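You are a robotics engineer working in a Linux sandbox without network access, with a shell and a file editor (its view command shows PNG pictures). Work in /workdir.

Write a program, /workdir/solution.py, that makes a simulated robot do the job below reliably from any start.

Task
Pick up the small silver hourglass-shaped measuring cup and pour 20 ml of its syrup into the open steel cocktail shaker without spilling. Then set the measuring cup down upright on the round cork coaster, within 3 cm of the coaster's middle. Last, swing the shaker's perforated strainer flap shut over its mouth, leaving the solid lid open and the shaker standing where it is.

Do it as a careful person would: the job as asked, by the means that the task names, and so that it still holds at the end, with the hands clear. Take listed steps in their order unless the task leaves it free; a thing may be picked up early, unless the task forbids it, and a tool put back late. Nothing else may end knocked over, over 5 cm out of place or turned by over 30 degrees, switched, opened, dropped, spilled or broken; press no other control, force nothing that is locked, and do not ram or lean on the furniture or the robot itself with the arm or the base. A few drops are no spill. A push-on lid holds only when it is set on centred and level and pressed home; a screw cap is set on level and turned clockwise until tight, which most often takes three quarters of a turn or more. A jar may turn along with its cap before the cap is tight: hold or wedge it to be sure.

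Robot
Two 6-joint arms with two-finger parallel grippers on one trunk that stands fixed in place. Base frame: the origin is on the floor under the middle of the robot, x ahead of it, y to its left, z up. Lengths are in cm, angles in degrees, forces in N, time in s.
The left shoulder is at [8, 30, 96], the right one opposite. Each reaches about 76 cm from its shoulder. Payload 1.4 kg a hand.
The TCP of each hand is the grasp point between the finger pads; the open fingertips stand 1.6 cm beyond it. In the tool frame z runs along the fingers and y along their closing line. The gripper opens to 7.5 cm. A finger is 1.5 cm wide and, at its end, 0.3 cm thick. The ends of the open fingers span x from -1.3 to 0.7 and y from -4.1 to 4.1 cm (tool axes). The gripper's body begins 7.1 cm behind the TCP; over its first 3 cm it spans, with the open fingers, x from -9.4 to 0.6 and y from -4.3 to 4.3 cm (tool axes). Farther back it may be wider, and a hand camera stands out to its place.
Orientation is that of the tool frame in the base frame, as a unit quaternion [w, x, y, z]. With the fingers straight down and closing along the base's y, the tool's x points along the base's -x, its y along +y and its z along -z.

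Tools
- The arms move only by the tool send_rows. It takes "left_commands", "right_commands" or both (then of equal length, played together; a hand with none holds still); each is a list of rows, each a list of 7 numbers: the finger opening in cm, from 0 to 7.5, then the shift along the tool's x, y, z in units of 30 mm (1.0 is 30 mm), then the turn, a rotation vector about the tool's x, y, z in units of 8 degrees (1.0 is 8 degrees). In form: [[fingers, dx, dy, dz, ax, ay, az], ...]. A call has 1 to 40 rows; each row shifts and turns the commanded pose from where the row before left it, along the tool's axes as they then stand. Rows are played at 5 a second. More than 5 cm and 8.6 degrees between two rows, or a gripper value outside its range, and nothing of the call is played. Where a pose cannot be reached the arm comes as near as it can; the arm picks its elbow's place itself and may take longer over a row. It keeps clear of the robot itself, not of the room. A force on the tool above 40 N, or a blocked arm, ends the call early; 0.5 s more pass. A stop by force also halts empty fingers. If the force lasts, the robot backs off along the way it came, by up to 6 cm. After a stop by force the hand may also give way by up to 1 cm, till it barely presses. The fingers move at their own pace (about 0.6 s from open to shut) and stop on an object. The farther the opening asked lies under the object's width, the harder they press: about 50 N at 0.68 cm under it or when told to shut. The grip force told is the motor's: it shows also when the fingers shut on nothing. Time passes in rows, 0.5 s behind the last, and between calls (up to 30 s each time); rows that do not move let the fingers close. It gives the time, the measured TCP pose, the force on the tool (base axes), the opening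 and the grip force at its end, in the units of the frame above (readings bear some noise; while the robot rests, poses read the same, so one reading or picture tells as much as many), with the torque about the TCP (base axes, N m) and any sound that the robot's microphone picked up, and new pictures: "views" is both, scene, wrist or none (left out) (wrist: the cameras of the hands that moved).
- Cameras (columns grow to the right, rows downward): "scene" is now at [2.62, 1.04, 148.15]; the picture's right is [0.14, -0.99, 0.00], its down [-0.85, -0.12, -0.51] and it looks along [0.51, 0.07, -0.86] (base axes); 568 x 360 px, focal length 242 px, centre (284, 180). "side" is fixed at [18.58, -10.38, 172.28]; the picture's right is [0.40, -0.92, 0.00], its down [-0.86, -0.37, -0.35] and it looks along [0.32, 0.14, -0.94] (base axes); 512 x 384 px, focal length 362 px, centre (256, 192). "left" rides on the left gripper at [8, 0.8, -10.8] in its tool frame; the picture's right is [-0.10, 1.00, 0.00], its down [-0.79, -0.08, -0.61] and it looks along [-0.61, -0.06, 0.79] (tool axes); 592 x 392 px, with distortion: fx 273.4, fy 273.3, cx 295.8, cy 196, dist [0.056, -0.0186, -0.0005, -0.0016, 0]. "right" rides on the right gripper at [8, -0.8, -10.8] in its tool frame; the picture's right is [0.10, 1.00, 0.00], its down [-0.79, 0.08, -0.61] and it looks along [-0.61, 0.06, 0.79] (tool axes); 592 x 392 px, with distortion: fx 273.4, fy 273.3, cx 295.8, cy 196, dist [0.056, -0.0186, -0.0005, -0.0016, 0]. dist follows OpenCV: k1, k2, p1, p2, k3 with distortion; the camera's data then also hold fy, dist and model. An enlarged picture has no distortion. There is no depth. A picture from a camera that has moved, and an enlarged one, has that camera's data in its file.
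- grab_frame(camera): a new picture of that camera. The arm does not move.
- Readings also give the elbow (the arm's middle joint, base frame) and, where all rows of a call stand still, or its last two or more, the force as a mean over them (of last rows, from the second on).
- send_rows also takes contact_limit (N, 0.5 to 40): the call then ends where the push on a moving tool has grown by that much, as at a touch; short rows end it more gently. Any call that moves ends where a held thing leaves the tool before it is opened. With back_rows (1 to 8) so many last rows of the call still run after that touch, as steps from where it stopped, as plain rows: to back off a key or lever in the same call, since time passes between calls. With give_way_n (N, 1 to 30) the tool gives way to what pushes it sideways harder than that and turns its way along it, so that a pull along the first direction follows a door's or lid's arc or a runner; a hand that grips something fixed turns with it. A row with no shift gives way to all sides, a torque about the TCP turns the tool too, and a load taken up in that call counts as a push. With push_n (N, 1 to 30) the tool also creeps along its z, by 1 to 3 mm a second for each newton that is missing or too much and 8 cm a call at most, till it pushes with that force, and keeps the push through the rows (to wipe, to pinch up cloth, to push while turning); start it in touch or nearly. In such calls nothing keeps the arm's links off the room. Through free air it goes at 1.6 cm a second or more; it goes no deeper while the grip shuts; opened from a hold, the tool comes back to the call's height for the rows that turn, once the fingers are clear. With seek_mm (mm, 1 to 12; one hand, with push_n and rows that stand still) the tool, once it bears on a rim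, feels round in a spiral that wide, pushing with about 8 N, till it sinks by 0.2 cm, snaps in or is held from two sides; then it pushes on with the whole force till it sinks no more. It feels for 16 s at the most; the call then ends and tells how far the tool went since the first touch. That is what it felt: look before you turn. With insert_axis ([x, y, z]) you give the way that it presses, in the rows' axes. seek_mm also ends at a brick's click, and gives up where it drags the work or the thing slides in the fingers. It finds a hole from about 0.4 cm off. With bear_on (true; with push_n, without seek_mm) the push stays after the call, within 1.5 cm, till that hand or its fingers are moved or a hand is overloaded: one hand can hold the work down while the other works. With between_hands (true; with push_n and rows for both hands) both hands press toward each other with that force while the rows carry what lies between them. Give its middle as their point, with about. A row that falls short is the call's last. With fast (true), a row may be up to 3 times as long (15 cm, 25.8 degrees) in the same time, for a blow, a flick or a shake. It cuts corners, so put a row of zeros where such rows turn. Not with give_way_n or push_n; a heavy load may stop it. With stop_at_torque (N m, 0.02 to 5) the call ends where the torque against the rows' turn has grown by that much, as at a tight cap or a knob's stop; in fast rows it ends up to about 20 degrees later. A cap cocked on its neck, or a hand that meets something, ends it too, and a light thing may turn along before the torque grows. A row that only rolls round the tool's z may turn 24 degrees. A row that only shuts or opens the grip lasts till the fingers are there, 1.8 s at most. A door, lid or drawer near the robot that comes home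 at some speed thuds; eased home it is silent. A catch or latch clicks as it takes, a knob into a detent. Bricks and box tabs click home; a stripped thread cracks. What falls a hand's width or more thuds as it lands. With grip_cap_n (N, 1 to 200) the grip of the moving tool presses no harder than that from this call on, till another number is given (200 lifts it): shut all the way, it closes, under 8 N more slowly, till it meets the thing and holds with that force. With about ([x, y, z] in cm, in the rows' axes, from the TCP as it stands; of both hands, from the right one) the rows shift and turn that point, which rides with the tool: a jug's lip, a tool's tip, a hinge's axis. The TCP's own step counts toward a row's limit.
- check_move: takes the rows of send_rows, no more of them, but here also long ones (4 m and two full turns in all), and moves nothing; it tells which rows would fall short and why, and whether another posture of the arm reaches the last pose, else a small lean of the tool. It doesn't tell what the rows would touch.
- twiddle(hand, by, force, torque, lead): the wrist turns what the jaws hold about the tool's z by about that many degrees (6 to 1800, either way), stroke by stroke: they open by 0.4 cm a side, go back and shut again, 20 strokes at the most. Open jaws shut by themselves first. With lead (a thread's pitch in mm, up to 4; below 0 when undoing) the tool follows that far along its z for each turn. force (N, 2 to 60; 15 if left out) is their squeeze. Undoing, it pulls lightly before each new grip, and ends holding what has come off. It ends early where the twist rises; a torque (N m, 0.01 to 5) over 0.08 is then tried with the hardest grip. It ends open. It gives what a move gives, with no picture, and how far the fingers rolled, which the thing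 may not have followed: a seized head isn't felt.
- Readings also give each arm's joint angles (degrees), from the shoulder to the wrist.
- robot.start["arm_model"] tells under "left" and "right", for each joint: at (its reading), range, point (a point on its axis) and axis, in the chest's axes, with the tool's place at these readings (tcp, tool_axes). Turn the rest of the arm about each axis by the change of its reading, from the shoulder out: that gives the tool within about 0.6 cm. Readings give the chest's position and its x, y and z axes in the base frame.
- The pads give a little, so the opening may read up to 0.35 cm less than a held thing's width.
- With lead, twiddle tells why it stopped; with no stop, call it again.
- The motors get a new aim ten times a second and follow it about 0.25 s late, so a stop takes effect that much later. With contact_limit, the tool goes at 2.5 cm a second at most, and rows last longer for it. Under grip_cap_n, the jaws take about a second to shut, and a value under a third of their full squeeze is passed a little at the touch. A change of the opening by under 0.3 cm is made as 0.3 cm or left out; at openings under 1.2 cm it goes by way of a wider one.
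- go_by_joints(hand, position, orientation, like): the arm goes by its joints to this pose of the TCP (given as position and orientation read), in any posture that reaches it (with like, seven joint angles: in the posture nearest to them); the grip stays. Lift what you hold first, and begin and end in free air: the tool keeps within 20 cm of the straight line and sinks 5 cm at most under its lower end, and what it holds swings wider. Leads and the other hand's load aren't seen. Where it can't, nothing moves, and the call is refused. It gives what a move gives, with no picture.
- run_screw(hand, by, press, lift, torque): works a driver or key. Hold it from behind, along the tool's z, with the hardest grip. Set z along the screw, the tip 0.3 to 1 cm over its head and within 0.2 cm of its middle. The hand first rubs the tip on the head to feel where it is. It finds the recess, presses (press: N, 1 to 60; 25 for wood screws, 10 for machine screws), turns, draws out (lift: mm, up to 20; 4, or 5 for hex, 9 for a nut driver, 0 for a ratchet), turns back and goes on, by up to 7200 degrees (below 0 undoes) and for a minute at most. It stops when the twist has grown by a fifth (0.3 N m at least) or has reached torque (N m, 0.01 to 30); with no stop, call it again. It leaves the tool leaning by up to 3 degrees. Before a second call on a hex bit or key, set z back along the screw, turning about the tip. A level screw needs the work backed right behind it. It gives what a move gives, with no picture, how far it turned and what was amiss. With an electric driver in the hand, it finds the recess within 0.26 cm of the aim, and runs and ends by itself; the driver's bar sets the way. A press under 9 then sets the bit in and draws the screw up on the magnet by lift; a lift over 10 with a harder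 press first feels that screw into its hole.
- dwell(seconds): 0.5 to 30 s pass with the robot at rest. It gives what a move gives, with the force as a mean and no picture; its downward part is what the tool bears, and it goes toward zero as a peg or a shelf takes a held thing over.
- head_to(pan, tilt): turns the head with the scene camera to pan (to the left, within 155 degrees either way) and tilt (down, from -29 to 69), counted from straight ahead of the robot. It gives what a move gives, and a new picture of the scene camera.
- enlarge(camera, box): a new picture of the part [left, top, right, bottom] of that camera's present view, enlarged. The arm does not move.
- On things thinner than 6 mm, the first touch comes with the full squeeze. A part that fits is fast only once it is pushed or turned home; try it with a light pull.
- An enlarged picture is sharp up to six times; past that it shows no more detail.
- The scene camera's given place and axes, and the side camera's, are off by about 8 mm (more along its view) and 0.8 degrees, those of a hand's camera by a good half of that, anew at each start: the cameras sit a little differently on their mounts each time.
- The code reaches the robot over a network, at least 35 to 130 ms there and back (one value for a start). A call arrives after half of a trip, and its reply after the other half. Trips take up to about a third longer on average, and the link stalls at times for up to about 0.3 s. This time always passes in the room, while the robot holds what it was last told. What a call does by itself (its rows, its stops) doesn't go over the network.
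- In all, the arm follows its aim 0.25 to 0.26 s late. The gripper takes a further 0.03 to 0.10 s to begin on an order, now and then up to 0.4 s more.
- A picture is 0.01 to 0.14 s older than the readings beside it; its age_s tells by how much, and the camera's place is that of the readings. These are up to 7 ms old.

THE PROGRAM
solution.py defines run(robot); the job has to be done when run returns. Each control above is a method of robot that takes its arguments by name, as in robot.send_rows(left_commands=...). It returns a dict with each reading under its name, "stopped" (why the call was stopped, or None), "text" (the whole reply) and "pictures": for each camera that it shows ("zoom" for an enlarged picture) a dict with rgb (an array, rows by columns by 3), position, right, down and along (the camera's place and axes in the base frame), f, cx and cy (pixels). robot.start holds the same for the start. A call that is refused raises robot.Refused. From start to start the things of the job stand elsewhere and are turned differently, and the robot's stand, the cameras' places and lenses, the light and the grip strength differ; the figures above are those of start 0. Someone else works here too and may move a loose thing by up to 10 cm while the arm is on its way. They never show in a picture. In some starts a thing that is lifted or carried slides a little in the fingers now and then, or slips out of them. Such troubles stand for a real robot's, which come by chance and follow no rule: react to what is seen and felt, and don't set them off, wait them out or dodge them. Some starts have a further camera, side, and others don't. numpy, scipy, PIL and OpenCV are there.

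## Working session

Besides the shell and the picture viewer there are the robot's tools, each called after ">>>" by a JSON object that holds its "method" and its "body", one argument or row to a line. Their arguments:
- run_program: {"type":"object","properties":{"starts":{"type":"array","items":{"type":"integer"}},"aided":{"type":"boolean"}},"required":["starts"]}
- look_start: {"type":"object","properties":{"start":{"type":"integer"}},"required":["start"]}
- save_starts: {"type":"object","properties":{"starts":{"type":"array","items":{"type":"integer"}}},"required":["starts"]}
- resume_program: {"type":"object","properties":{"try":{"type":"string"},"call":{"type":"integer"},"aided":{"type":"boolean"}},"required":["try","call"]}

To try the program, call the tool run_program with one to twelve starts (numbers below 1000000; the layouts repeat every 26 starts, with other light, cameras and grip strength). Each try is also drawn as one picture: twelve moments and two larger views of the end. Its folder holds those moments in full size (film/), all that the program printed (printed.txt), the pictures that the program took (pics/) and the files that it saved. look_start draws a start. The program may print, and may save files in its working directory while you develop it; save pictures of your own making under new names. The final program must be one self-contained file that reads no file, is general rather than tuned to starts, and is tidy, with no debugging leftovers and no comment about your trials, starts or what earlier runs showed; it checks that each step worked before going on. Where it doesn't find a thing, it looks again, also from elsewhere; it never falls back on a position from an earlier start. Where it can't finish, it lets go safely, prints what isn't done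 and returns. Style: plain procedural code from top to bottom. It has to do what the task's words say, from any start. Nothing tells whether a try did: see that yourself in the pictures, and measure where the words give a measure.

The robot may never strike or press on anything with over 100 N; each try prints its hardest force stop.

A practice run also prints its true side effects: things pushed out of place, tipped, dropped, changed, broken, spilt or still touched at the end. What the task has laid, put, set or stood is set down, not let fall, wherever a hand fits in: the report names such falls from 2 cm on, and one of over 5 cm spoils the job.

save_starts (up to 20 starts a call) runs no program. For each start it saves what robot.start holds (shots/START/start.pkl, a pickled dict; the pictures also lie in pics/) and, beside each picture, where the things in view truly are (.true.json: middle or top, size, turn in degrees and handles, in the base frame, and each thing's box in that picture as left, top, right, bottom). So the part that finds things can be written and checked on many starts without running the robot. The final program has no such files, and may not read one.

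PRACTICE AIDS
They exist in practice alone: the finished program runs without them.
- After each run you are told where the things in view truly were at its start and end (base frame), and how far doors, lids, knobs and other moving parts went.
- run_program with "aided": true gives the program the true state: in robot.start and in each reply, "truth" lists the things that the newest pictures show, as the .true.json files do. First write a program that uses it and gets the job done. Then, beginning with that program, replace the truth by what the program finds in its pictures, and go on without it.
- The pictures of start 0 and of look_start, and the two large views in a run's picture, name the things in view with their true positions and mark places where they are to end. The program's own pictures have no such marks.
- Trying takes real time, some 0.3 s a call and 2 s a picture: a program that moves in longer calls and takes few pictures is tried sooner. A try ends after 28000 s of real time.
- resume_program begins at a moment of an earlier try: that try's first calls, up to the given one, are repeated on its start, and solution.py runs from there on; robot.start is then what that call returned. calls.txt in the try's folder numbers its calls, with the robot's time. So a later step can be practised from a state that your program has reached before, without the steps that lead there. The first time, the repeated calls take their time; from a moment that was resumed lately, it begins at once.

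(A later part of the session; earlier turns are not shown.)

>>> {"method": "run_program", "body": {
  "starts": [470919,277538,492525,971615,460924,840481,419034,459912,848457,521394,442344,918921],
  "aided": false
}}

```text
start 470919: the program ran to its end; ended at 447 s after 384 calls; force stops 0; side effects: none; picture: runs/051_start470919/film.png
truly, at the start (base frame, cm): jigger middle [30.4, -1.6, 76.4], turned 173.0 degrees; left cocktail shaker middle [47.1, 2.6, 79.9], turned -51.0 degrees; coaster middle [52.8, -15.6, 72.3], turned 24.0 degrees; left cocktail shaker strainer middle [50.6, 0.7, 92.5], turned to 102.0 degrees (shut 0.0, open 104.0); shot glass middle [50.6, 22.3, 75.0], turned 45.0 degrees; left cocktail shaker lid middle [46.0, 7.4, 91.9], turned to 102.1 degrees (shut 0.0, open 104.0); glasswasher start button middle [47.4, -26.2, 64.1], slid to -0.0 (shut 0.0, open 0.2); glasswasher program dial middle [28.3, -8.4, 64.7], turned to 0.0 degrees (shut 0.0, open 240.0)
truly, at the end (base frame, cm): jigger middle [53.3, -16.2, 77.0], turned -123.0 degrees; left cocktail shaker middle [47.2, 2.7, 79.9], turned -51.0 degrees; coaster middle [52.8, -15.6, 72.3], turned 24.0 degrees; left cocktail shaker strainer middle [45.4, 1.8, 87.5], turned to -0.0 degrees (shut 0.0, open 104.0); left cocktail shaker lid middle [46.1, 7.6, 91.8], turned to 103.2 degrees (shut 0.0, open 104.0); shot glass middle [50.6, 22.3, 75.0], turned 45.0 degrees; glasswasher start button middle [47.4, -26.2, 64.1], slid to -0.0 (shut 0.0, open 0.2); glasswasher program dial middle [28.3, -8.4, 64.7], turned to 0.0 degrees (shut 0.0, open 240.0)
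truly, parts that move: left cocktail shaker strainer turns from 0 (shut) to 104 (open) degrees: 102 at the start, -0 to 102.1 on the way, -0 at the end; left cocktail shaker lid turns from 0 (shut) to 104 (open) degrees: 102.1 at the start, 102.1 to 103.2 on the way, 103.2 at the end; glasswasher start button slides from 0 (shut) to 2 (open) mm: -0 at the start, -0 to -0 on the way, -0 at the end; glasswasher program dial turns from 0 (shut) to 240 (open) degrees: 0 at the start, 0 to 0 on the way, 0 at the end; glasswasher door turns from 0 (shut) to 88 (open) degrees: -0 at the start, -0 to -0 on the way, -0 at the end; machine isolator switch turns from 0 (shut) to 90 (open) degrees: 90 at the start, 90 to 90 on the way, 90 at the end
Poured 21.2 ml of 24.6 ml.
Trouble: the left arm didn't get through: it fell short
Done.
real 1427 s

start 277538: the program ran to its end; ended at 393 s after 331 calls; force stops 0; side effects: none; picture: runs/051_start277538/film.png
truly, at the start (base frame, cm): jigger middle [39.2, 1.6, 76.4], turned 177.0 degrees; left cocktail shaker middle [64.5, 8.3, 79.9], turned -108.0 degrees; coaster middle [55.1, 0.1, 72.3], turned 142.0 degrees; left cocktail shaker strainer middle [64.8, 4.3, 92.5], turned to 102.0 degrees (shut 0.0, open 104.0); shot glass middle [58.1, 29.8, 75.0], turned 45.0 degrees; glasswasher start button middle [47.4, -26.2, 64.1], slid to -0.0 (shut 0.0, open 0.2); left cocktail shaker lid middle [67.8, 11.9, 91.9], turned to 102.1 degrees (shut 0.0, open 104.0); glasswasher program dial middle [28.3, -8.4, 64.7], turned to 0.0 degrees (shut 0.0, open 240.0)
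truly, at the end (base frame, cm): jigger middle [55.5, 0.1, 77.0], turned -174.0 degrees; left cocktail shaker middle [64.5, 8.3, 79.9], turned -108.0 degrees; coaster middle [55.1, 0.1, 72.3], turned 142.0 degrees; left cocktail shaker strainer middle [62.7, 9.3, 87.5], turned to -0.0 degrees (shut 0.0, open 104.0); shot glass middle [58.1, 29.8, 75.0], turned 45.0 degrees; glasswasher start button middle [47.4, -26.2, 64.1], slid to -0.0 (shut 0.0, open 0.2); glasswasher program dial middle [28.3, -8.4, 64.7], turned to 0.0 degrees (shut 0.0, open 240.0); left cocktail shaker lid middle [67.9, 11.9, 91.9], turned to 102.8 degrees (shut 0.0, open 104.0)
truly, parts that move: left cocktail shaker strainer turns from 0 (shut) to 104 (open) degrees: 102 at the start, -0 to 102.1 on the way, -0 at the end; glasswasher start button slides from 0 (shut) to 2 (open) mm: -0 at the start, -0 to -0 on the way, -0 at the end; left cocktail shaker lid turns from 0 (shut) to 104 (open) degrees: 102.1 at the start, 102.1 to 102.8 on the way, 102.8 at the end; glasswasher program dial turns from 0 (shut) to 240 (open) degrees: 0 at the start, 0 to 0 on the way, 0 at the end; glasswasher door turns from 0 (shut) to 88 (open) degrees: -0 at the start, -0 to -0 on the way, -0 at the end; machine isolator switch turns from 0 (shut) to 90 (open) degrees: 90 at the start, 90 to 90 on the way, 90 at the end
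Poured 20.1 ml of 24.9 ml.
Trouble: the cup slides in the fingers
Done.
real 1074 s

start 492525: the program ran to its end; ended at 500 s after 400 calls; force stops 0; side effects: none; picture: runs/051_start492525/film.png
truly, at the start (base frame, cm): jigger middle [30.4, -1.6, 76.4], turned 173.0 degrees; left cocktail shaker middle [47.1, 2.6, 79.9], turned -51.0 degrees; coaster middle [52.8, -15.6, 72.3], turned 24.0 degrees; left cocktail shaker strainer middle [50.6, 0.7, 92.5], turned to 102.0 degrees (shut 0.0, open 104.0); shot glass middle [50.6, 22.3, 75.0], turned 45.0 degrees; left cocktail shaker lid middle [46.0, 7.4, 91.9], turned to 102.1 degrees (shut 0.0, open 104.0); glasswasher start button middle [47.4, -26.2, 64.1], slid to -0.0 (shut 0.0, open 0.2); glasswasher program dial middle [28.3, -8.4, 64.7], turned to 0.0 degrees (shut 0.0, open 240.0)
truly, at the end (base frame, cm): jigger middle [53.5, -15.7, 77.0], turned -124.0 degrees; left cocktail shaker middle [47.1, 2.7, 79.9], turned -51.0 degrees; coaster middle [52.8, -15.6, 72.3], turned 24.0 degrees; left cocktail shaker strainer middle [45.4, 1.8, 87.5], turned to -0.0 degrees (shut 0.0, open 104.0); left cocktail shaker lid middle [46.0, 7.5, 91.8], turned to 103.0 degrees (shut 0.0, open 104.0); shot glass middle [50.6, 22.3, 75.0], turned 45.0 degrees; glasswasher start button middle [47.4, -26.2, 64.1], slid to -0.0 (shut 0.0, open 0.2); glasswasher program dial middle [28.3, -8.4, 64.7], turned to 0.0 degrees (shut 0.0, open 240.0)
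truly, parts that move: left cocktail shaker strainer turns from 0 (shut) to 104 (open) degrees: 102 at the start, -0 to 102.1 on the way, -0 at the end; left cocktail shaker lid turns from 0 (shut) to 104 (open) degrees: 102.1 at the start, 102.1 to 103 on the way, 103 at the end; glasswasher start button slides from 0 (shut) to 2 (open) mm: -0 at the start, -0 to -0 on the way, -0 at the end; glasswasher program dial turns from 0 (shut) to 240 (open) degrees: 0 at the start, 0 to 0 on the way, 0 at the end; glasswasher door turns from 0 (shut) to 88 (open) degrees: -0 at the start, -0 to -0 on the way, -0 at the end; machine isolator switch turns from 0 (shut) to 90 (open) degrees: 90 at the start, 90 to 90 on the way, 90 at the end
Poured 21.7 ml of 24.7 ml.
Done.
real 1479 s

start 971615: the program ran to its end; ended at 281 s after 211 calls; force stops 0; side effects: none; picture: runs/051_start971615/film.png
truly, at the start (base frame, cm): jigger middle [32.4, 2.0, 76.4], turned -40.0 degrees; left cocktail shaker middle [46.6, 4.2, 79.9], turned -17.0 degrees; coaster middle [54.3, -23.1, 72.3], turned -46.0 degrees; left cocktail shaker strainer middle [50.6, 4.6, 92.5], turned to 102.0 degrees (shut 0.0, open 104.0); left cocktail shaker lid middle [43.0, 7.6, 91.9], turned to 102.1 degrees (shut 0.0, open 104.0); shot glass middle [54.1, 18.7, 75.0], turned 45.0 degrees; glasswasher start button middle [50.9, -29.7, 64.1], slid to -0.0 (shut 0.0, open 0.2); glasswasher program dial middle [31.9, -12.0, 64.7], turned to 0.0 degrees (shut 0.0, open 240.0)
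truly, at the end (base frame, cm): jigger middle [55.1, -22.7, 77.0], turned 51.0 degrees; left cocktail shaker middle [46.0, 4.4, 79.9], turned -23.0 degrees; coaster middle [54.3, -23.1, 72.3], turned -46.0 degrees; left cocktail shaker strainer middle [44.8, 2.8, 87.5], turned to -0.0 degrees (shut 0.0, open 104.0); left cocktail shaker lid middle [42.7, 8.2, 91.8], turned to 103.6 degrees (shut 0.0, open 104.0); shot glass middle [54.1, 18.7, 75.0], turned 45.0 degrees; glasswasher start button middle [50.9, -29.7, 64.1], slid to -0.0 (shut 0.0, open 0.2); glasswasher program dial middle [31.9, -12.0, 64.7], turned to 0.0 degrees (shut 0.0, open 240.0); glasswasher power button middle [25.4, -4.3, 64.1], slid to -0.0 (shut 0.0, open 0.2)
truly, parts that move: left cocktail shaker strainer turns from 0 (shut) to 104 (open) degrees: 102 at the start, -0 to 104 on the way, -0 at the end; left cocktail shaker lid turns from 0 (shut) to 104 (open) degrees: 102.1 at the start, 102.1 to 103.6 on the way, 103.6 at the end; glasswasher start button slides from 0 (shut) to 2 (open) mm: -0 at the start, -0 to -0 on the way, -0 at the end; glasswasher program dial turns from 0 (shut) to 240 (open) degrees: 0 at the start, 0 to 0 on the way, 0 at the end; glasswasher power button slides from 0 (shut) to 2 (open) mm: -0 at the start, -0 to -0 on the way, -0 at the end; glasswasher door turns from 0 (shut) to 88 (open) degrees: -0 at the start, -0 to -0 on the way, -0 at the end; machine isolator switch turns from 0 (shut) to 90 (open) degrees: 90 at the start, 90 to 90 on the way, 90 at the end
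Poured 19.3 ml of 24.3 ml.
Done.
real 856 s

start 460924: the program ran to its end; ended at 331 s after 285 calls; force stops 0; side effects: none; picture: runs/051_start460924/film.png
truly, at the start (base frame, cm): jigger middle [40.2, 6.9, 76.4], turned 119.0 degrees; left cocktail shaker middle [52.0, 0.0, 79.9], turned -20.0 degrees; coaster middle [54.1, -15.5, 72.3], turned -34.0 degrees; left cocktail shaker strainer middle [56.0, 0.1, 92.5], turned to 102.0 degrees (shut 0.0, open 104.0); shot glass middle [51.0, 27.2, 75.0], turned 45.0 degrees; glasswasher start button middle [47.4, -26.2, 64.1], slid to -0.0 (shut 0.0, open 0.2); left cocktail shaker lid middle [48.5, 3.6, 91.9], turned to 102.1 degrees (shut 0.0, open 104.0); glasswasher program dial middle [28.3, -8.4, 64.7], turned to 0.0 degrees (shut 0.0, open 240.0)
truly, at the end (base frame, cm): jigger middle [54.7, -15.2, 77.0], turned 106.0 degrees; left cocktail shaker middle [51.5, 0.0, 79.9], turned -27.0 degrees; coaster middle [54.1, -15.5, 72.3], turned -34.0 degrees; left cocktail shaker strainer middle [50.2, -1.5, 87.5], turned to -0.0 degrees (shut 0.0, open 104.0); shot glass middle [51.0, 27.2, 75.0], turned 45.0 degrees; left cocktail shaker lid middle [48.4, 4.0, 91.8], turned to 103.4 degrees (shut 0.0, open 104.0); glasswasher start button middle [47.4, -26.2, 64.1], slid to -0.0 (shut 0.0, open 0.2); glasswasher program dial middle [28.3, -8.4, 64.7], turned to 0.0 degrees (shut 0.0, open 240.0)
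truly, parts that move: left cocktail shaker strainer turns from 0 (shut) to 104 (open) degrees: 102 at the start, -0 to 102.1 on the way, -0 at the end; glasswasher start button slides from 0 (shut) to 2 (open) mm: -0 at the start, -0 to -0 on the way, -0 at the end; left cocktail shaker lid turns from 0 (shut) to 104 (open) degrees: 102.1 at the start, 102.1 to 103.4 on the way, 103.4 at the end; glasswasher program dial turns from 0 (shut) to 240 (open) degrees: 0 at the start, 0 to 0 on the way, 0 at the end; glasswasher door turns from 0 (shut) to 88 (open) degrees: -0 at the start, -0 to -0 on the way, -0 at the end; machine isolator switch turns from 0 (shut) to 90 (open) degrees: 90 at the start, 90 to 90 on the way, 90 at the end
Poured 20.3 ml of 25.1 ml.
Done.
real 1035 s

start 840481: the program ran to its end; ended at 332 s after 295 calls; force stops 0; side effects: none; picture: runs/051_start840481/film.png
truly, at the start (base frame, cm): jigger middle [34.0, 0.9, 76.4], turned 172.0 degrees; left cocktail shaker middle [44.9, 16.2, 79.9], turned -31.0 degrees; coaster middle [54.2, -11.2, 72.3], turned -50.0 degrees; left cocktail shaker strainer middle [48.9, 15.6, 92.5], turned to 102.0 degrees (shut 0.0, open 104.0); left cocktail shaker lid middle [42.2, 20.3, 91.9], turned to 102.1 degrees (shut 0.0, open 104.0); shot glass middle [51.8, 23.5, 75.0], turned 45.0 degrees; glasswasher start button middle [50.9, -22.6, 64.1], slid to -0.0 (shut 0.0, open 0.2); glasswasher program dial middle [31.9, -4.9, 64.7], turned to 0.0 degrees (shut 0.0, open 240.0)
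truly, at the end (base frame, cm): jigger middle [54.8, -10.6, 77.0], turned 155.0 degrees; left cocktail shaker middle [44.9, 16.2, 79.9], turned -31.0 degrees; coaster middle [54.2, -11.2, 72.3], turned -50.0 degrees; left cocktail shaker strainer middle [43.6, 14.8, 87.5], turned to -0.0 degrees (shut 0.0, open 104.0); left cocktail shaker lid middle [42.2, 20.4, 91.9], turned to 102.7 degrees (shut 0.0, open 104.0); shot glass middle [51.8, 23.5, 75.0], turned 45.0 degrees; glasswasher start button middle [50.9, -22.6, 64.1], slid to -0.0 (shut 0.0, open 0.2); glasswasher program dial middle [31.9, -4.9, 64.7], turned to 0.0 degrees (shut 0.0, open 240.0)
truly, parts that move: left cocktail shaker strainer turns from 0 (shut) to 104 (open) degrees: 102 at the start, -0 to 102.1 on the way, -0 at the end; left cocktail shaker lid turns from 0 (shut) to 104 (open) degrees: 102.1 at the start, 102.1 to 102.7 on the way, 102.7 at the end; glasswasher start button slides from 0 (shut) to 2 (open) mm: -0 at the start, -0 to -0 on the way, -0 at the end; glasswasher program dial turns from 0 (shut) to 240 (open) degrees: 0 at the start, 0 to 0 on the way, 0 at the end; glasswasher door turns from 0 (shut) to 88 (open) degrees: -0 at the start, -0 to -0 on the way, -0 at the end; glasswasher power button slides from 0 (shut) to 2 (open) mm: -0 at the start, -0 to -0 on the way, -0 at the end; machine isolator switch turns from 0 (shut) to 90 (open) degrees: 90 at the start, 90 to 90 on the way, 90 at the end
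Trouble: the left arm didn't get through: stopped in row 13 (left hand): the held thing left the tool; the commanded pose is now the measured one
Trouble: the cup has swung in the fingers
Poured 21.8 ml of 24.9 ml.
Done.
real 1286 s

start 419034: the program ran to its end; ended at 304 s after 270 calls; force stops 0; side effects: none; picture: runs/051_start419034/film.png
truly, at the start (base frame, cm): jigger middle [27.9, 3.5, 76.4], turned 124.0 degrees; left cocktail shaker middle [46.5, -4.7, 79.9], turned -112.0 degrees; coaster middle [57.4, -17.0, 72.3], turned -79.0 degrees; left cocktail shaker strainer middle [46.5, -8.7, 92.5], turned to 102.0 degrees (shut 0.0, open 104.0); shot glass middle [47.5, 19.2, 75.0], turned 45.0 degrees; glasswasher start button middle [47.4, -26.2, 64.1], slid to -0.0 (shut 0.0, open 0.2); left cocktail shaker lid middle [50.1, -1.3, 91.9], turned to 102.1 degrees (shut 0.0, open 104.0); glasswasher program dial middle [28.3, -8.4, 64.7], turned to 0.0 degrees (shut 0.0, open 240.0)
truly, at the end (base frame, cm): jigger middle [57.9, -16.9, 77.0], turned 143.0 degrees; left cocktail shaker middle [46.5, -4.7, 79.9], turned -111.0 degrees; coaster middle [57.4, -17.0, 72.3], turned -79.0 degrees; left cocktail shaker strainer middle [44.8, -3.6, 87.5], turned to -0.0 degrees (shut 0.0, open 104.0); shot glass middle [47.5, 19.2, 75.0], turned 45.0 degrees; glasswasher start button middle [47.4, -26.2, 64.1], slid to -0.0 (shut 0.0, open 0.2); left cocktail shaker lid middle [50.1, -1.3, 91.8], turned to 103.3 degrees (shut 0.0, open 104.0); glasswasher program dial middle [28.3, -8.4, 64.7], turned to 0.0 degrees (shut 0.0, open 240.0)
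truly, parts that move: left cocktail shaker strainer turns from 0 (shut) to 104 (open) degrees: 102 at the start, -0 to 102.2 on the way, -0 at the end; glasswasher start button slides from 0 (shut) to 2 (open) mm: -0 at the start, -0 to -0 on the way, -0 at the end; left cocktail shaker lid turns from 0 (shut) to 104 (open) degrees: 102.1 at the start, 102.1 to 103.3 on the way, 103.3 at the end; glasswasher program dial turns from 0 (shut) to 240 (open) degrees: 0 at the start, 0 to 0 on the way, 0 at the end; glasswasher door turns from 0 (shut) to 88 (open) degrees: -0 at the start, -0 to -0 on the way, -0 at the end; glasswasher power button slides from 0 (shut) to 2 (open) mm: -0 at the start, -0 to -0 on the way, -0 at the end; machine isolator switch turns from 0 (shut) to 90 (open) degrees: 90 at the start, 90 to 90 on the way, 90 at the end
Poured 20.0 ml of 24.0 ml.
Done.
real 1084 s

start 459912: the program ran to its end; ended at 321 s after 264 calls; force stops 0; side effects: none; picture: runs/051_start459912/film.png
truly, at the start (base frame, cm): jigger middle [40.4, -2.5, 76.4], turned 171.0 degrees; left cocktail shaker middle [71.6, -4.1, 79.9], turned -101.0 degrees; coaster middle [59.3, -17.2, 72.3], turned 89.0 degrees; left cocktail shaker strainer middle [72.4, -8.0, 92.5], turned to 102.0 degrees (shut 0.0, open 104.0); glasswasher program dial middle [28.3, -22.6, 64.7], turned to 0.0 degrees (shut 0.0, open 240.0); glasswasher start button middle [47.4, -40.3, 64.1], slid to -0.0 (shut 0.0, open 0.2); shot glass middle [59.0, 5.1, 75.0], turned 45.0 degrees
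truly, at the end (base frame, cm): jigger middle [60.2, -17.1, 77.0], turned -104.0 degrees; left cocktail shaker middle [71.6, -4.1, 79.9], turned -101.0 degrees; coaster middle [59.3, -17.2, 72.3], turned 89.0 degrees; left cocktail shaker strainer middle [69.8, -3.3, 87.5], turned to -0.0 degrees (shut 0.0, open 104.0); glasswasher program dial middle [28.3, -22.6, 64.7], turned to 0.0 degrees (shut 0.0, open 240.0)
truly, parts that move: left cocktail shaker strainer turns from 0 (shut) to 104 (open) degrees: 102 at the start, -0 to 102.1 on the way, -0 at the end; glasswasher program dial turns from 0 (shut) to 240 (open) degrees: 0 at the start, 0 to 0 on the way, 0 at the end; glasswasher start button slides from 0 (shut) to 2 (open) mm: -0 at the start, -0 to -0 on the way, -0 at the end; left cocktail shaker lid turns from 0 (shut) to 104 (open) degrees: 102.1 at the start, 102.1 to 102.7 on the way, 102.7 at the end; glasswasher door turns from 0 (shut) to 88 (open) degrees: -0 at the start, -0 to -0 on the way, -0 at the end; machine isolator switch turns from 0 (shut) to 90 (open) degrees: 90 at the start, 90 to 90 on the way, 90 at the end
Poured 21.0 ml of 25.0 ml.
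Done.
real 1085 s

start 848457: the program ran to its end; ended at 262 s after 226 calls; force stops 0; side effects: none; picture: runs/051_start848457/film.png
truly, at the start (base frame, cm): jigger middle [49.3, 24.4, 76.4], turned 117.0 degrees; left cocktail shaker middle [57.4, 13.5, 79.9], turned -175.0 degrees; coaster middle [63.4, -7.2, 72.3], turned -94.0 degrees; left cocktail shaker strainer middle [53.8, 11.7, 92.5], turned to 102.0 degrees (shut 0.0, open 104.0); shot glass middle [60.2, 31.9, 75.0], turned 45.0 degrees; glasswasher start button middle [47.4, -26.2, 64.1], slid to -0.0 (shut 0.0, open 0.2); left cocktail shaker lid middle [62.0, 11.8, 91.9], turned to 102.1 degrees (shut 0.0, open 104.0); glasswasher program dial middle [28.3, -8.4, 64.7], turned to 0.0 degrees (shut 0.0, open 240.0)
truly, at the end (base frame, cm): jigger middle [64.2, -7.2, 77.0], turned 107.0 degrees; left cocktail shaker middle [57.4, 13.5, 79.9], turned -175.0 degrees; coaster middle [63.4, -7.2, 72.3], turned -94.0 degrees; left cocktail shaker strainer middle [57.7, 15.5, 87.5], turned to -0.0 degrees (shut 0.0, open 104.0); shot glass middle [60.2, 31.9, 75.0], turned 45.0 degrees; glasswasher start button middle [47.4, -26.2, 64.1], slid to -0.0 (shut 0.0, open 0.2); left cocktail shaker lid middle [62.1, 11.7, 91.8], turned to 103.1 degrees (shut 0.0, open 104.0); glasswasher program dial middle [28.3, -8.4, 64.7], turned to 0.0 degrees (shut 0.0, open 240.0)
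truly, parts that move: left cocktail shaker strainer turns from 0 (shut) to 104 (open) degrees: 102 at the start, -0 to 102.1 on the way, -0 at the end; glasswasher start button slides from 0 (shut) to 2 (open) mm: -0 at the start, -0 to -0 on the way, -0 at the end; left cocktail shaker lid turns from 0 (shut) to 104 (open) degrees: 102.1 at the start, 102.1 to 103.1 on the way, 103.1 at the end; glasswasher program dial turns from 0 (shut) to 240 (open) degrees: 0 at the start, 0 to 0 on the way, 0 at the end; machine isolator switch turns from 0 (shut) to 90 (open) degrees: 90 at the start, 90 to 90 on the way, 90 at the end; glasswasher door turns from 0 (shut) to 88 (open) degrees: -0 at the start, -0 to -0 on the way, -0 at the end
Poured 19.3 ml of 25.7 ml.
Done.
real 902 s

start 521394: the program ran to its end; ended at 359 s after 310 calls; force stops 0; side effects: none; picture: runs/051_start521394/film.png
truly, at the start (base frame, cm): jigger middle [37.1, 3.9, 76.4], turned 82.0 degrees; left cocktail shaker middle [75.1, 13.4, 79.9], turned -2.0 degrees; coaster middle [64.1, 3.7, 72.3], turned 26.0 degrees; left cocktail shaker strainer middle [78.8, 14.8, 92.5], turned to 102.0 degrees (shut 0.0, open 104.0); shot glass middle [58.8, 30.5, 75.0], turned 45.0 degrees; glasswasher start button middle [50.9, -22.6, 64.1], slid to -0.0 (shut 0.0, open 0.2); left cocktail shaker lid middle [70.7, 15.7, 91.9], turned to 102.1 degrees (shut 0.0, open 104.0); glasswasher program dial middle [31.9, -4.9, 64.7], turned to 0.0 degrees (shut 0.0, open 240.0)
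truly, at the end (base frame, cm): jigger middle [65.0, 3.2, 77.0], turned 79.0 degrees; left cocktail shaker middle [75.1, 13.4, 79.9], turned -2.0 degrees; coaster middle [64.1, 3.7, 72.3], turned 26.0 degrees; left cocktail shaker strainer middle [74.6, 11.5, 87.5], turned to -0.0 degrees (shut 0.0, open 104.0); shot glass middle [58.8, 30.5, 75.0], turned 45.0 degrees; glasswasher start button middle [50.9, -22.6, 64.1], slid to -0.0 (shut 0.0, open 0.2); glasswasher program dial middle [31.9, -4.9, 64.7], turned to 0.0 degrees (shut 0.0, open 240.0)
truly, parts that move: left cocktail shaker strainer turns from 0 (shut) to 104 (open) degrees: 102 at the start, -0 to 102.1 on the way, -0 at the end; glasswasher start button slides from 0 (shut) to 2 (open) mm: -0 at the start, -0 to -0 on the way, -0 at the end; left cocktail shaker lid turns from 0 (shut) to 104 (open) degrees: 102.1 at the start, 102.1 to 104 on the way, 104 at the end; glasswasher program dial turns from 0 (shut) to 240 (open) degrees: 0 at the start, 0 to 0 on the way, 0 at the end; glasswasher door turns from 0 (shut) to 88 (open) degrees: -0 at the start, -0 to -0 on the way, -0 at the end; machine isolator switch turns from 0 (shut) to 90 (open) degrees: 90 at the start, 90 to 90 on the way, 90 at the end
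Poured 19.9 ml of 24.7 ml.
Done.
real 1273 s

start 442344: the program ran to its end; ended at 257 s after 232 calls; force stops 0; side effects: none; picture: runs/051_start442344/film.png
truly, at the start (base frame, cm): jigger middle [45.7, 26.5, 76.4], turned -86.0 degrees; left cocktail shaker middle [65.1, -9.2, 79.9], turned -102.0 degrees; coaster middle [37.0, -3.8, 72.3], turned 27.0 degrees; left cocktail shaker strainer middle [65.8, -13.2, 92.5], turned to 102.0 degrees (shut 0.0, open 104.0); glasswasher program dial middle [29.1, 19.0, 64.7], turned to 0.0 degrees (shut 0.0, open 240.0); glasswasher start button middle [30.0, -7.0, 64.1], slid to -0.0 (shut 0.0, open 0.2); shot glass middle [70.3, 14.1, 75.0], turned 0.0 degrees; bottle cooler door middle [34.9, -51.6, 49.8], turned to 0.0 degrees (shut 0.0, open 112.0); left cocktail shaker lid middle [68.1, -5.3, 91.9], turned to 102.1 degrees (shut 0.0, open 104.0)
truly, at the end (base frame, cm): jigger middle [37.7, -4.4, 77.0], turned -87.0 degrees; left cocktail shaker middle [65.1, -9.2, 79.9], turned -102.0 degrees; coaster middle [37.0, -3.8, 72.3], turned 27.0 degrees; left cocktail shaker strainer middle [63.2, -8.4, 87.5], turned to -0.0 degrees (shut 0.0, open 104.0); glasswasher power button middle [30.0, 29.0, 64.1], slid to -0.0 (shut 0.0, open 0.2); glasswasher program dial middle [29.1, 19.0, 64.7], turned to 0.0 degrees (shut 0.0, open 240.0); glasswasher start button middle [30.0, -7.0, 64.1], slid to -0.0 (shut 0.0, open 0.2)
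truly, parts that move: left cocktail shaker strainer turns from 0 (shut) to 104 (open) degrees: 102 at the start, -0 to 102.2 on the way, -0 at the end; glasswasher program dial turns from 0 (shut) to 240 (open) degrees: 0 at the start, 0 to 0 on the way, 0 at the end; glasswasher start button slides from 0 (shut) to 2 (open) mm: -0 at the start, -0 to -0 on the way, -0 at the end; bottle cooler door turns from 0 (shut) to 112 (open) degrees: 0 at the start, 0 to 0 on the way, 0 at the end; left cocktail shaker lid turns from 0 (shut) to 104 (open) degrees: 102.1 at the start, 102.1 to 103.3 on the way, 103.3 at the end; glasswasher power button slides from 0 (shut) to 2 (open) mm: -0 at the start, -0 to -0 on the way, -0 at the end; glasswasher door turns from 0 (shut) to 88 (open) degrees: -0 at the start, -0 to -0 on the way, -0 at the end; machine isolator switch turns from 0 (shut) to 90 (open) degrees: 90 at the start, 90 to 90 on the way, 90 at the end
Poured 19.8 ml of 25.3 ml.
Done.
real 866 s

start 918921: the program ran to its end; ended at 325 s after 262 calls; force stops 0; side effects: none; picture: runs/051_start918921/film.png
truly, at the start (base frame, cm): jigger middle [36.1, -0.4, 76.4], turned -168.0 degrees; left cocktail shaker middle [58.5, 4.3, 79.9], turned -135.0 degrees; coaster middle [59.1, -15.3, 72.3], turned 88.0 degrees; left cocktail shaker strainer middle [56.9, 0.6, 92.5], turned to 102.0 degrees (shut 0.0, open 104.0); shot glass middle [51.9, 23.6, 75.0], turned 45.0 degrees; glasswasher start button middle [50.9, -22.6, 64.1], slid to -0.0 (shut 0.0, open 0.2); left cocktail shaker lid middle [63.1, 6.0, 91.9], turned to 102.1 degrees (shut 0.0, open 104.0); glasswasher program dial middle [31.9, -4.9, 64.7], turned to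 0.0 degrees (shut 0.0, open 240.0)
truly, at the end (base frame, cm): jigger middle [59.8, -15.1, 77.0], turned -76.0 degrees; left cocktail shaker middle [58.5, 4.3, 79.9], turned -134.0 degrees; coaster middle [59.1, -15.3, 72.3], turned 88.0 degrees; left cocktail shaker strainer middle [57.4, 5.9, 87.5], turned to -0.0 degrees (shut 0.0, open 104.0); shot glass middle [51.9, 23.6, 75.0], turned 45.0 degrees; glasswasher start button middle [50.9, -22.6, 64.1], slid to -0.0 (shut 0.0, open 0.2); left cocktail shaker lid middle [63.2, 6.0, 91.8], turned to 103.2 degrees (shut 0.0, open 104.0); glasswasher program dial middle [31.9, -4.9, 64.7], turned to 0.0 degrees (shut 0.0, open 240.0); glasswasher power button middle [25.4, 2.8, 64.1], slid to -0.0 (shut 0.0, open 0.2)
truly, parts that move: left cocktail shaker strainer turns from 0 (shut) to 104 (open) degrees: 102 at the start, -0 to 102.1 on the way, -0 at the end; glasswasher start button slides from 0 (shut) to 2 (open) mm: -0 at the start, -0 to -0 on the way, -0 at the end; left cocktail shaker lid turns from 0 (shut) to 104 (open) degrees: 102.1 at the start, 102.1 to 103.2 on the way, 103.2 at the end; glasswasher program dial turns from 0 (shut) to 240 (open) degrees: 0 at the start, 0 to 0 on the way, 0 at the end; glasswasher door turns from 0 (shut) to 88 (open) degrees: -0 at the start, -0 to -0 on the way, -0 at the end; glasswasher power button slides from 0 (shut) to 2 (open) mm: -0 at the start, -0 to -0 on the way, -0 at the end; machine isolator switch turns from 0 (shut) to 90 (open) degrees: 90 at the start, 90 to 90 on the way, 90 at the end
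Poured 18.9 ml of 24.5 ml.
Done.
real 922 s
```

```bash
cd /workdir; grep -B9 -A7 TROUBLE runs/051_start470919/log.txt | cut -c1-175; echo ------; grep -B6 -A8 -m1 TROUBLE runs/051_start840481/log.txt | grep -v survey | cut -c1-190; for d in runs/051_*; do echo "$(basename $d) $(grep -h 'heard\|pressed' $d/log.txt | tail -3 | sed 's/ rows.*\] *\(.*heard.*\)/ \1/' | cut -c1-75 | tail -2| tr '\n' '|')"; done
```

```text
360 rows l 2 [ 54.  -16.   77.1] lag [-0.   0.1 -0.2] lead [0. 0. 0.] F [-3.2  3.7  1.7] w 3.69 ff 41.40 q [ 48.  86.   0.  18.  33. 110.  20.] 
361 rows l 2 [ 53.9 -16.   76.9] lag [-0.1  0.1 -0.1] lead [0. 0. 0.] F [-2.6  2.7  2.4] w 3.69 ff 42.10 q [ 48.  86.   0.  18.  33. 110.  20.] 
362 rows l 2 [ 54.2 -16.3  76.9] lag [ 0.2 -0.2  0.2] lead [0. 0. 0.] F [ 2.1 -2.3  0.2] w 3.69 ff 41.90 q [ 48.  87.   0.  18.  32. 110.  20.] 
363 rows l 2 [ 54.2 -16.4  76.9] lag [ 0.2 -0.2  0.5] lead [0. 0. 0.] F [ 1.7 -1.9  1.1] w 3.69 ff 41.60 q [ 48.  87.   0.  18.  32. 110.  20.] 
364 rows l 2 [ 54.3 -16.4  76.8] lag [ 0.3 -0.3  0.7] lead [0. 0. 0.] F [-3.5  3.2  2.5] w 3.69 ff 41.80 q [ 48.  87.   0.  18.  31. 110.  20.] 
364 pressed [1.63 1.02 0.43 0.51 0.33 0.35 0.34 0.26]
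365 rows l 2 [ 54.1 -16.2  76.9] lag [ 0.1 -0.1  0.3] lead [0. 0. 0.] F [-2.6  3.3  2.2] w 3.69 ff 42.70 q [ 48.  87.   0.  18.  32. 110.  20.] 
367 rows l 4 [ 54.  -16.2  76.6] lag [ 0.  -0.1  0. ] lead [0. 0. 0.] F [ 1.6 -1.8 -0.8] w 7.49 ff 0.10 q [ 48.  88.   0.  17.  33. 110.  20.] 
368 rows l 14 [ 53.7 -15.7  75.8] lag [ 7.7 -2.3 -6.7] lead [0. 0. 0.] F [ 3.5 -5.3 -3.8] w 7.49 ff 0.20 q [ 47.  85.   0.  23.  30. 110.  21.]  left hand out of reach, approa
368 TROUBLE the left arm didn't get through: it fell short
368 route 0.00 4 [30. 35. 96.] z[ 0.44 -0.37 -0.82]
375 rows l 30 [29.9 35.  96.2] lag [-0.1  0.   0.2] lead [0. 0. 0.] F [-1.1 -2.3 -1.5] w 7.49 ff 0.10 q [-25. -18.   0. 126.  55.  58. -60.] 
377 rows l 1 [29.9 34.9 96.1] lag [-0.1 -0.1  0.1] lead [0. 0. 0.] F [ 0.1  1.4 -0.1] w 7.49 ff 0.00 q [-24. -18.   0. 126.  55.  59. -60.] 
377 survey shaker [45.5   2.99 87.8 ] 0.72
377 survey coaster [ 52.21 -14.14  72.6 ] 0.84
377 survey cup [ 52.86 -14.8   72.6 ] 0.63
377 survey glass [50.33 23.93 72.  ] 0.79
------
146 tilt 68.13 68.86
148 rows l 3 [44.4  8.5 98.4] lag [-0.3  0.1 -1. ] lead [ 0.3 -0.2  0.9] F [ 1.3 -0.9 -2.8] w 3.44 ff 39.50 q [ 25.  -3.   0. 140. -25.  92.  70.] 
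152 rows l 20 [44.4  8.5 98.4] lag [-0.3  0.1 -1. ] lead [ 0.3 -0.2  0.9] F [ 0.4 -0.4 -2.4] w 3.44 ff 39.30 q [ 25.  -3.   0. 140. -25.  92.  70.] 
152 grip [ 2.61 -0.24 -0.69] z[-0.94  0.02 -0.33] 0.67 lean [ 9.59 52.83] #27
152 tilt 69.63 69.50
156 rows l 21 [44.7 11.6 93.5] lag [ 0.9 -2.1 -0.9] lead [ 0.3 -0.2  0.9] F [0.8 0.1 0.6] w 2.38 ff 41.10 q [ 33.   1.   0. 139. -24. 118.  37.] stopped in row 13 (left hand): the held thing
156 TROUBLE the left arm didn't get through: stopped in row 13 (left hand): the held thing left the tool; the commanded pose is now the measured one
156 edge 4.51 [43.97 -5.8  72.19] 30
156 route 0.27 4 [45.49 -5.18 81.4 ] z[ 0.81  0.48 -0.34]
167 rows l 23 [45.7 -5.5 81.9] lag [ 0.2 -0.3  0.5] lead [0. 0. 0.] F [-0.4 -0.5  2.1] w 2.38 ff 41.50 q [ 58.  64.   0.  58.  49. 160.  76.] 
051_start277538 380 heard: thud|382 pressed [ 0.08 -0.06 -0.38 -0.59 -0.55 -0.6 ]|
051_start419034 292 heard: thud|294 pressed [-0.06 -0.12 -0.14 -0.19]|
051_start442344 245 heard: thud|248 pressed [ 0.23 -0.06 -0.28 -0.53 -0.73 -0.82 -0.87 -0.89]|
051_start459912 308 heard: thud|310 pressed [ 0.06 -0.13 -0.32 -0.48 -0.62 -0.7  -0.72]|
051_start460924 317 heard: thud|320 pressed [-0.17 -0.32 -0.53 -0.79 -1.08 -1.25 -1.28 -1.38 -1.47]|
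051_start470919 434 heard: thud|437 pressed [ 0.2  -0.   -0.22 -0.49 -0.52 -0.54 -0.57]|
051_start492525 488 heard: thud|490 pressed [-0.06 -0.36 -0.33 -0.29]|
051_start521394 346 heard: thud|349 pressed [ 0.01 -0.17 -0.26 -0.54 -0.63 -0.66 -0.7 ]|
051_start840481 320 heard: thud|322 pressed [-0.08 -0.34 -0.35 -0.35]|
051_start848457 251 heard: thud|252 pressed [ 0.18 -0.1  -0.24 -0.27 -0.3 ]|
051_start918921 313 heard: thud|315 pressed [-0.16 -0.26 -0.41 -0.72 -0.98 -1.1  -1.14 -1.2 ]|
051_start971615 267 heard: thud|270 pressed [ 0.24  0.07  0.04 -0.01 -0.22 -0.48 -0.75 -0.97 -1.01 -1.04]|
```

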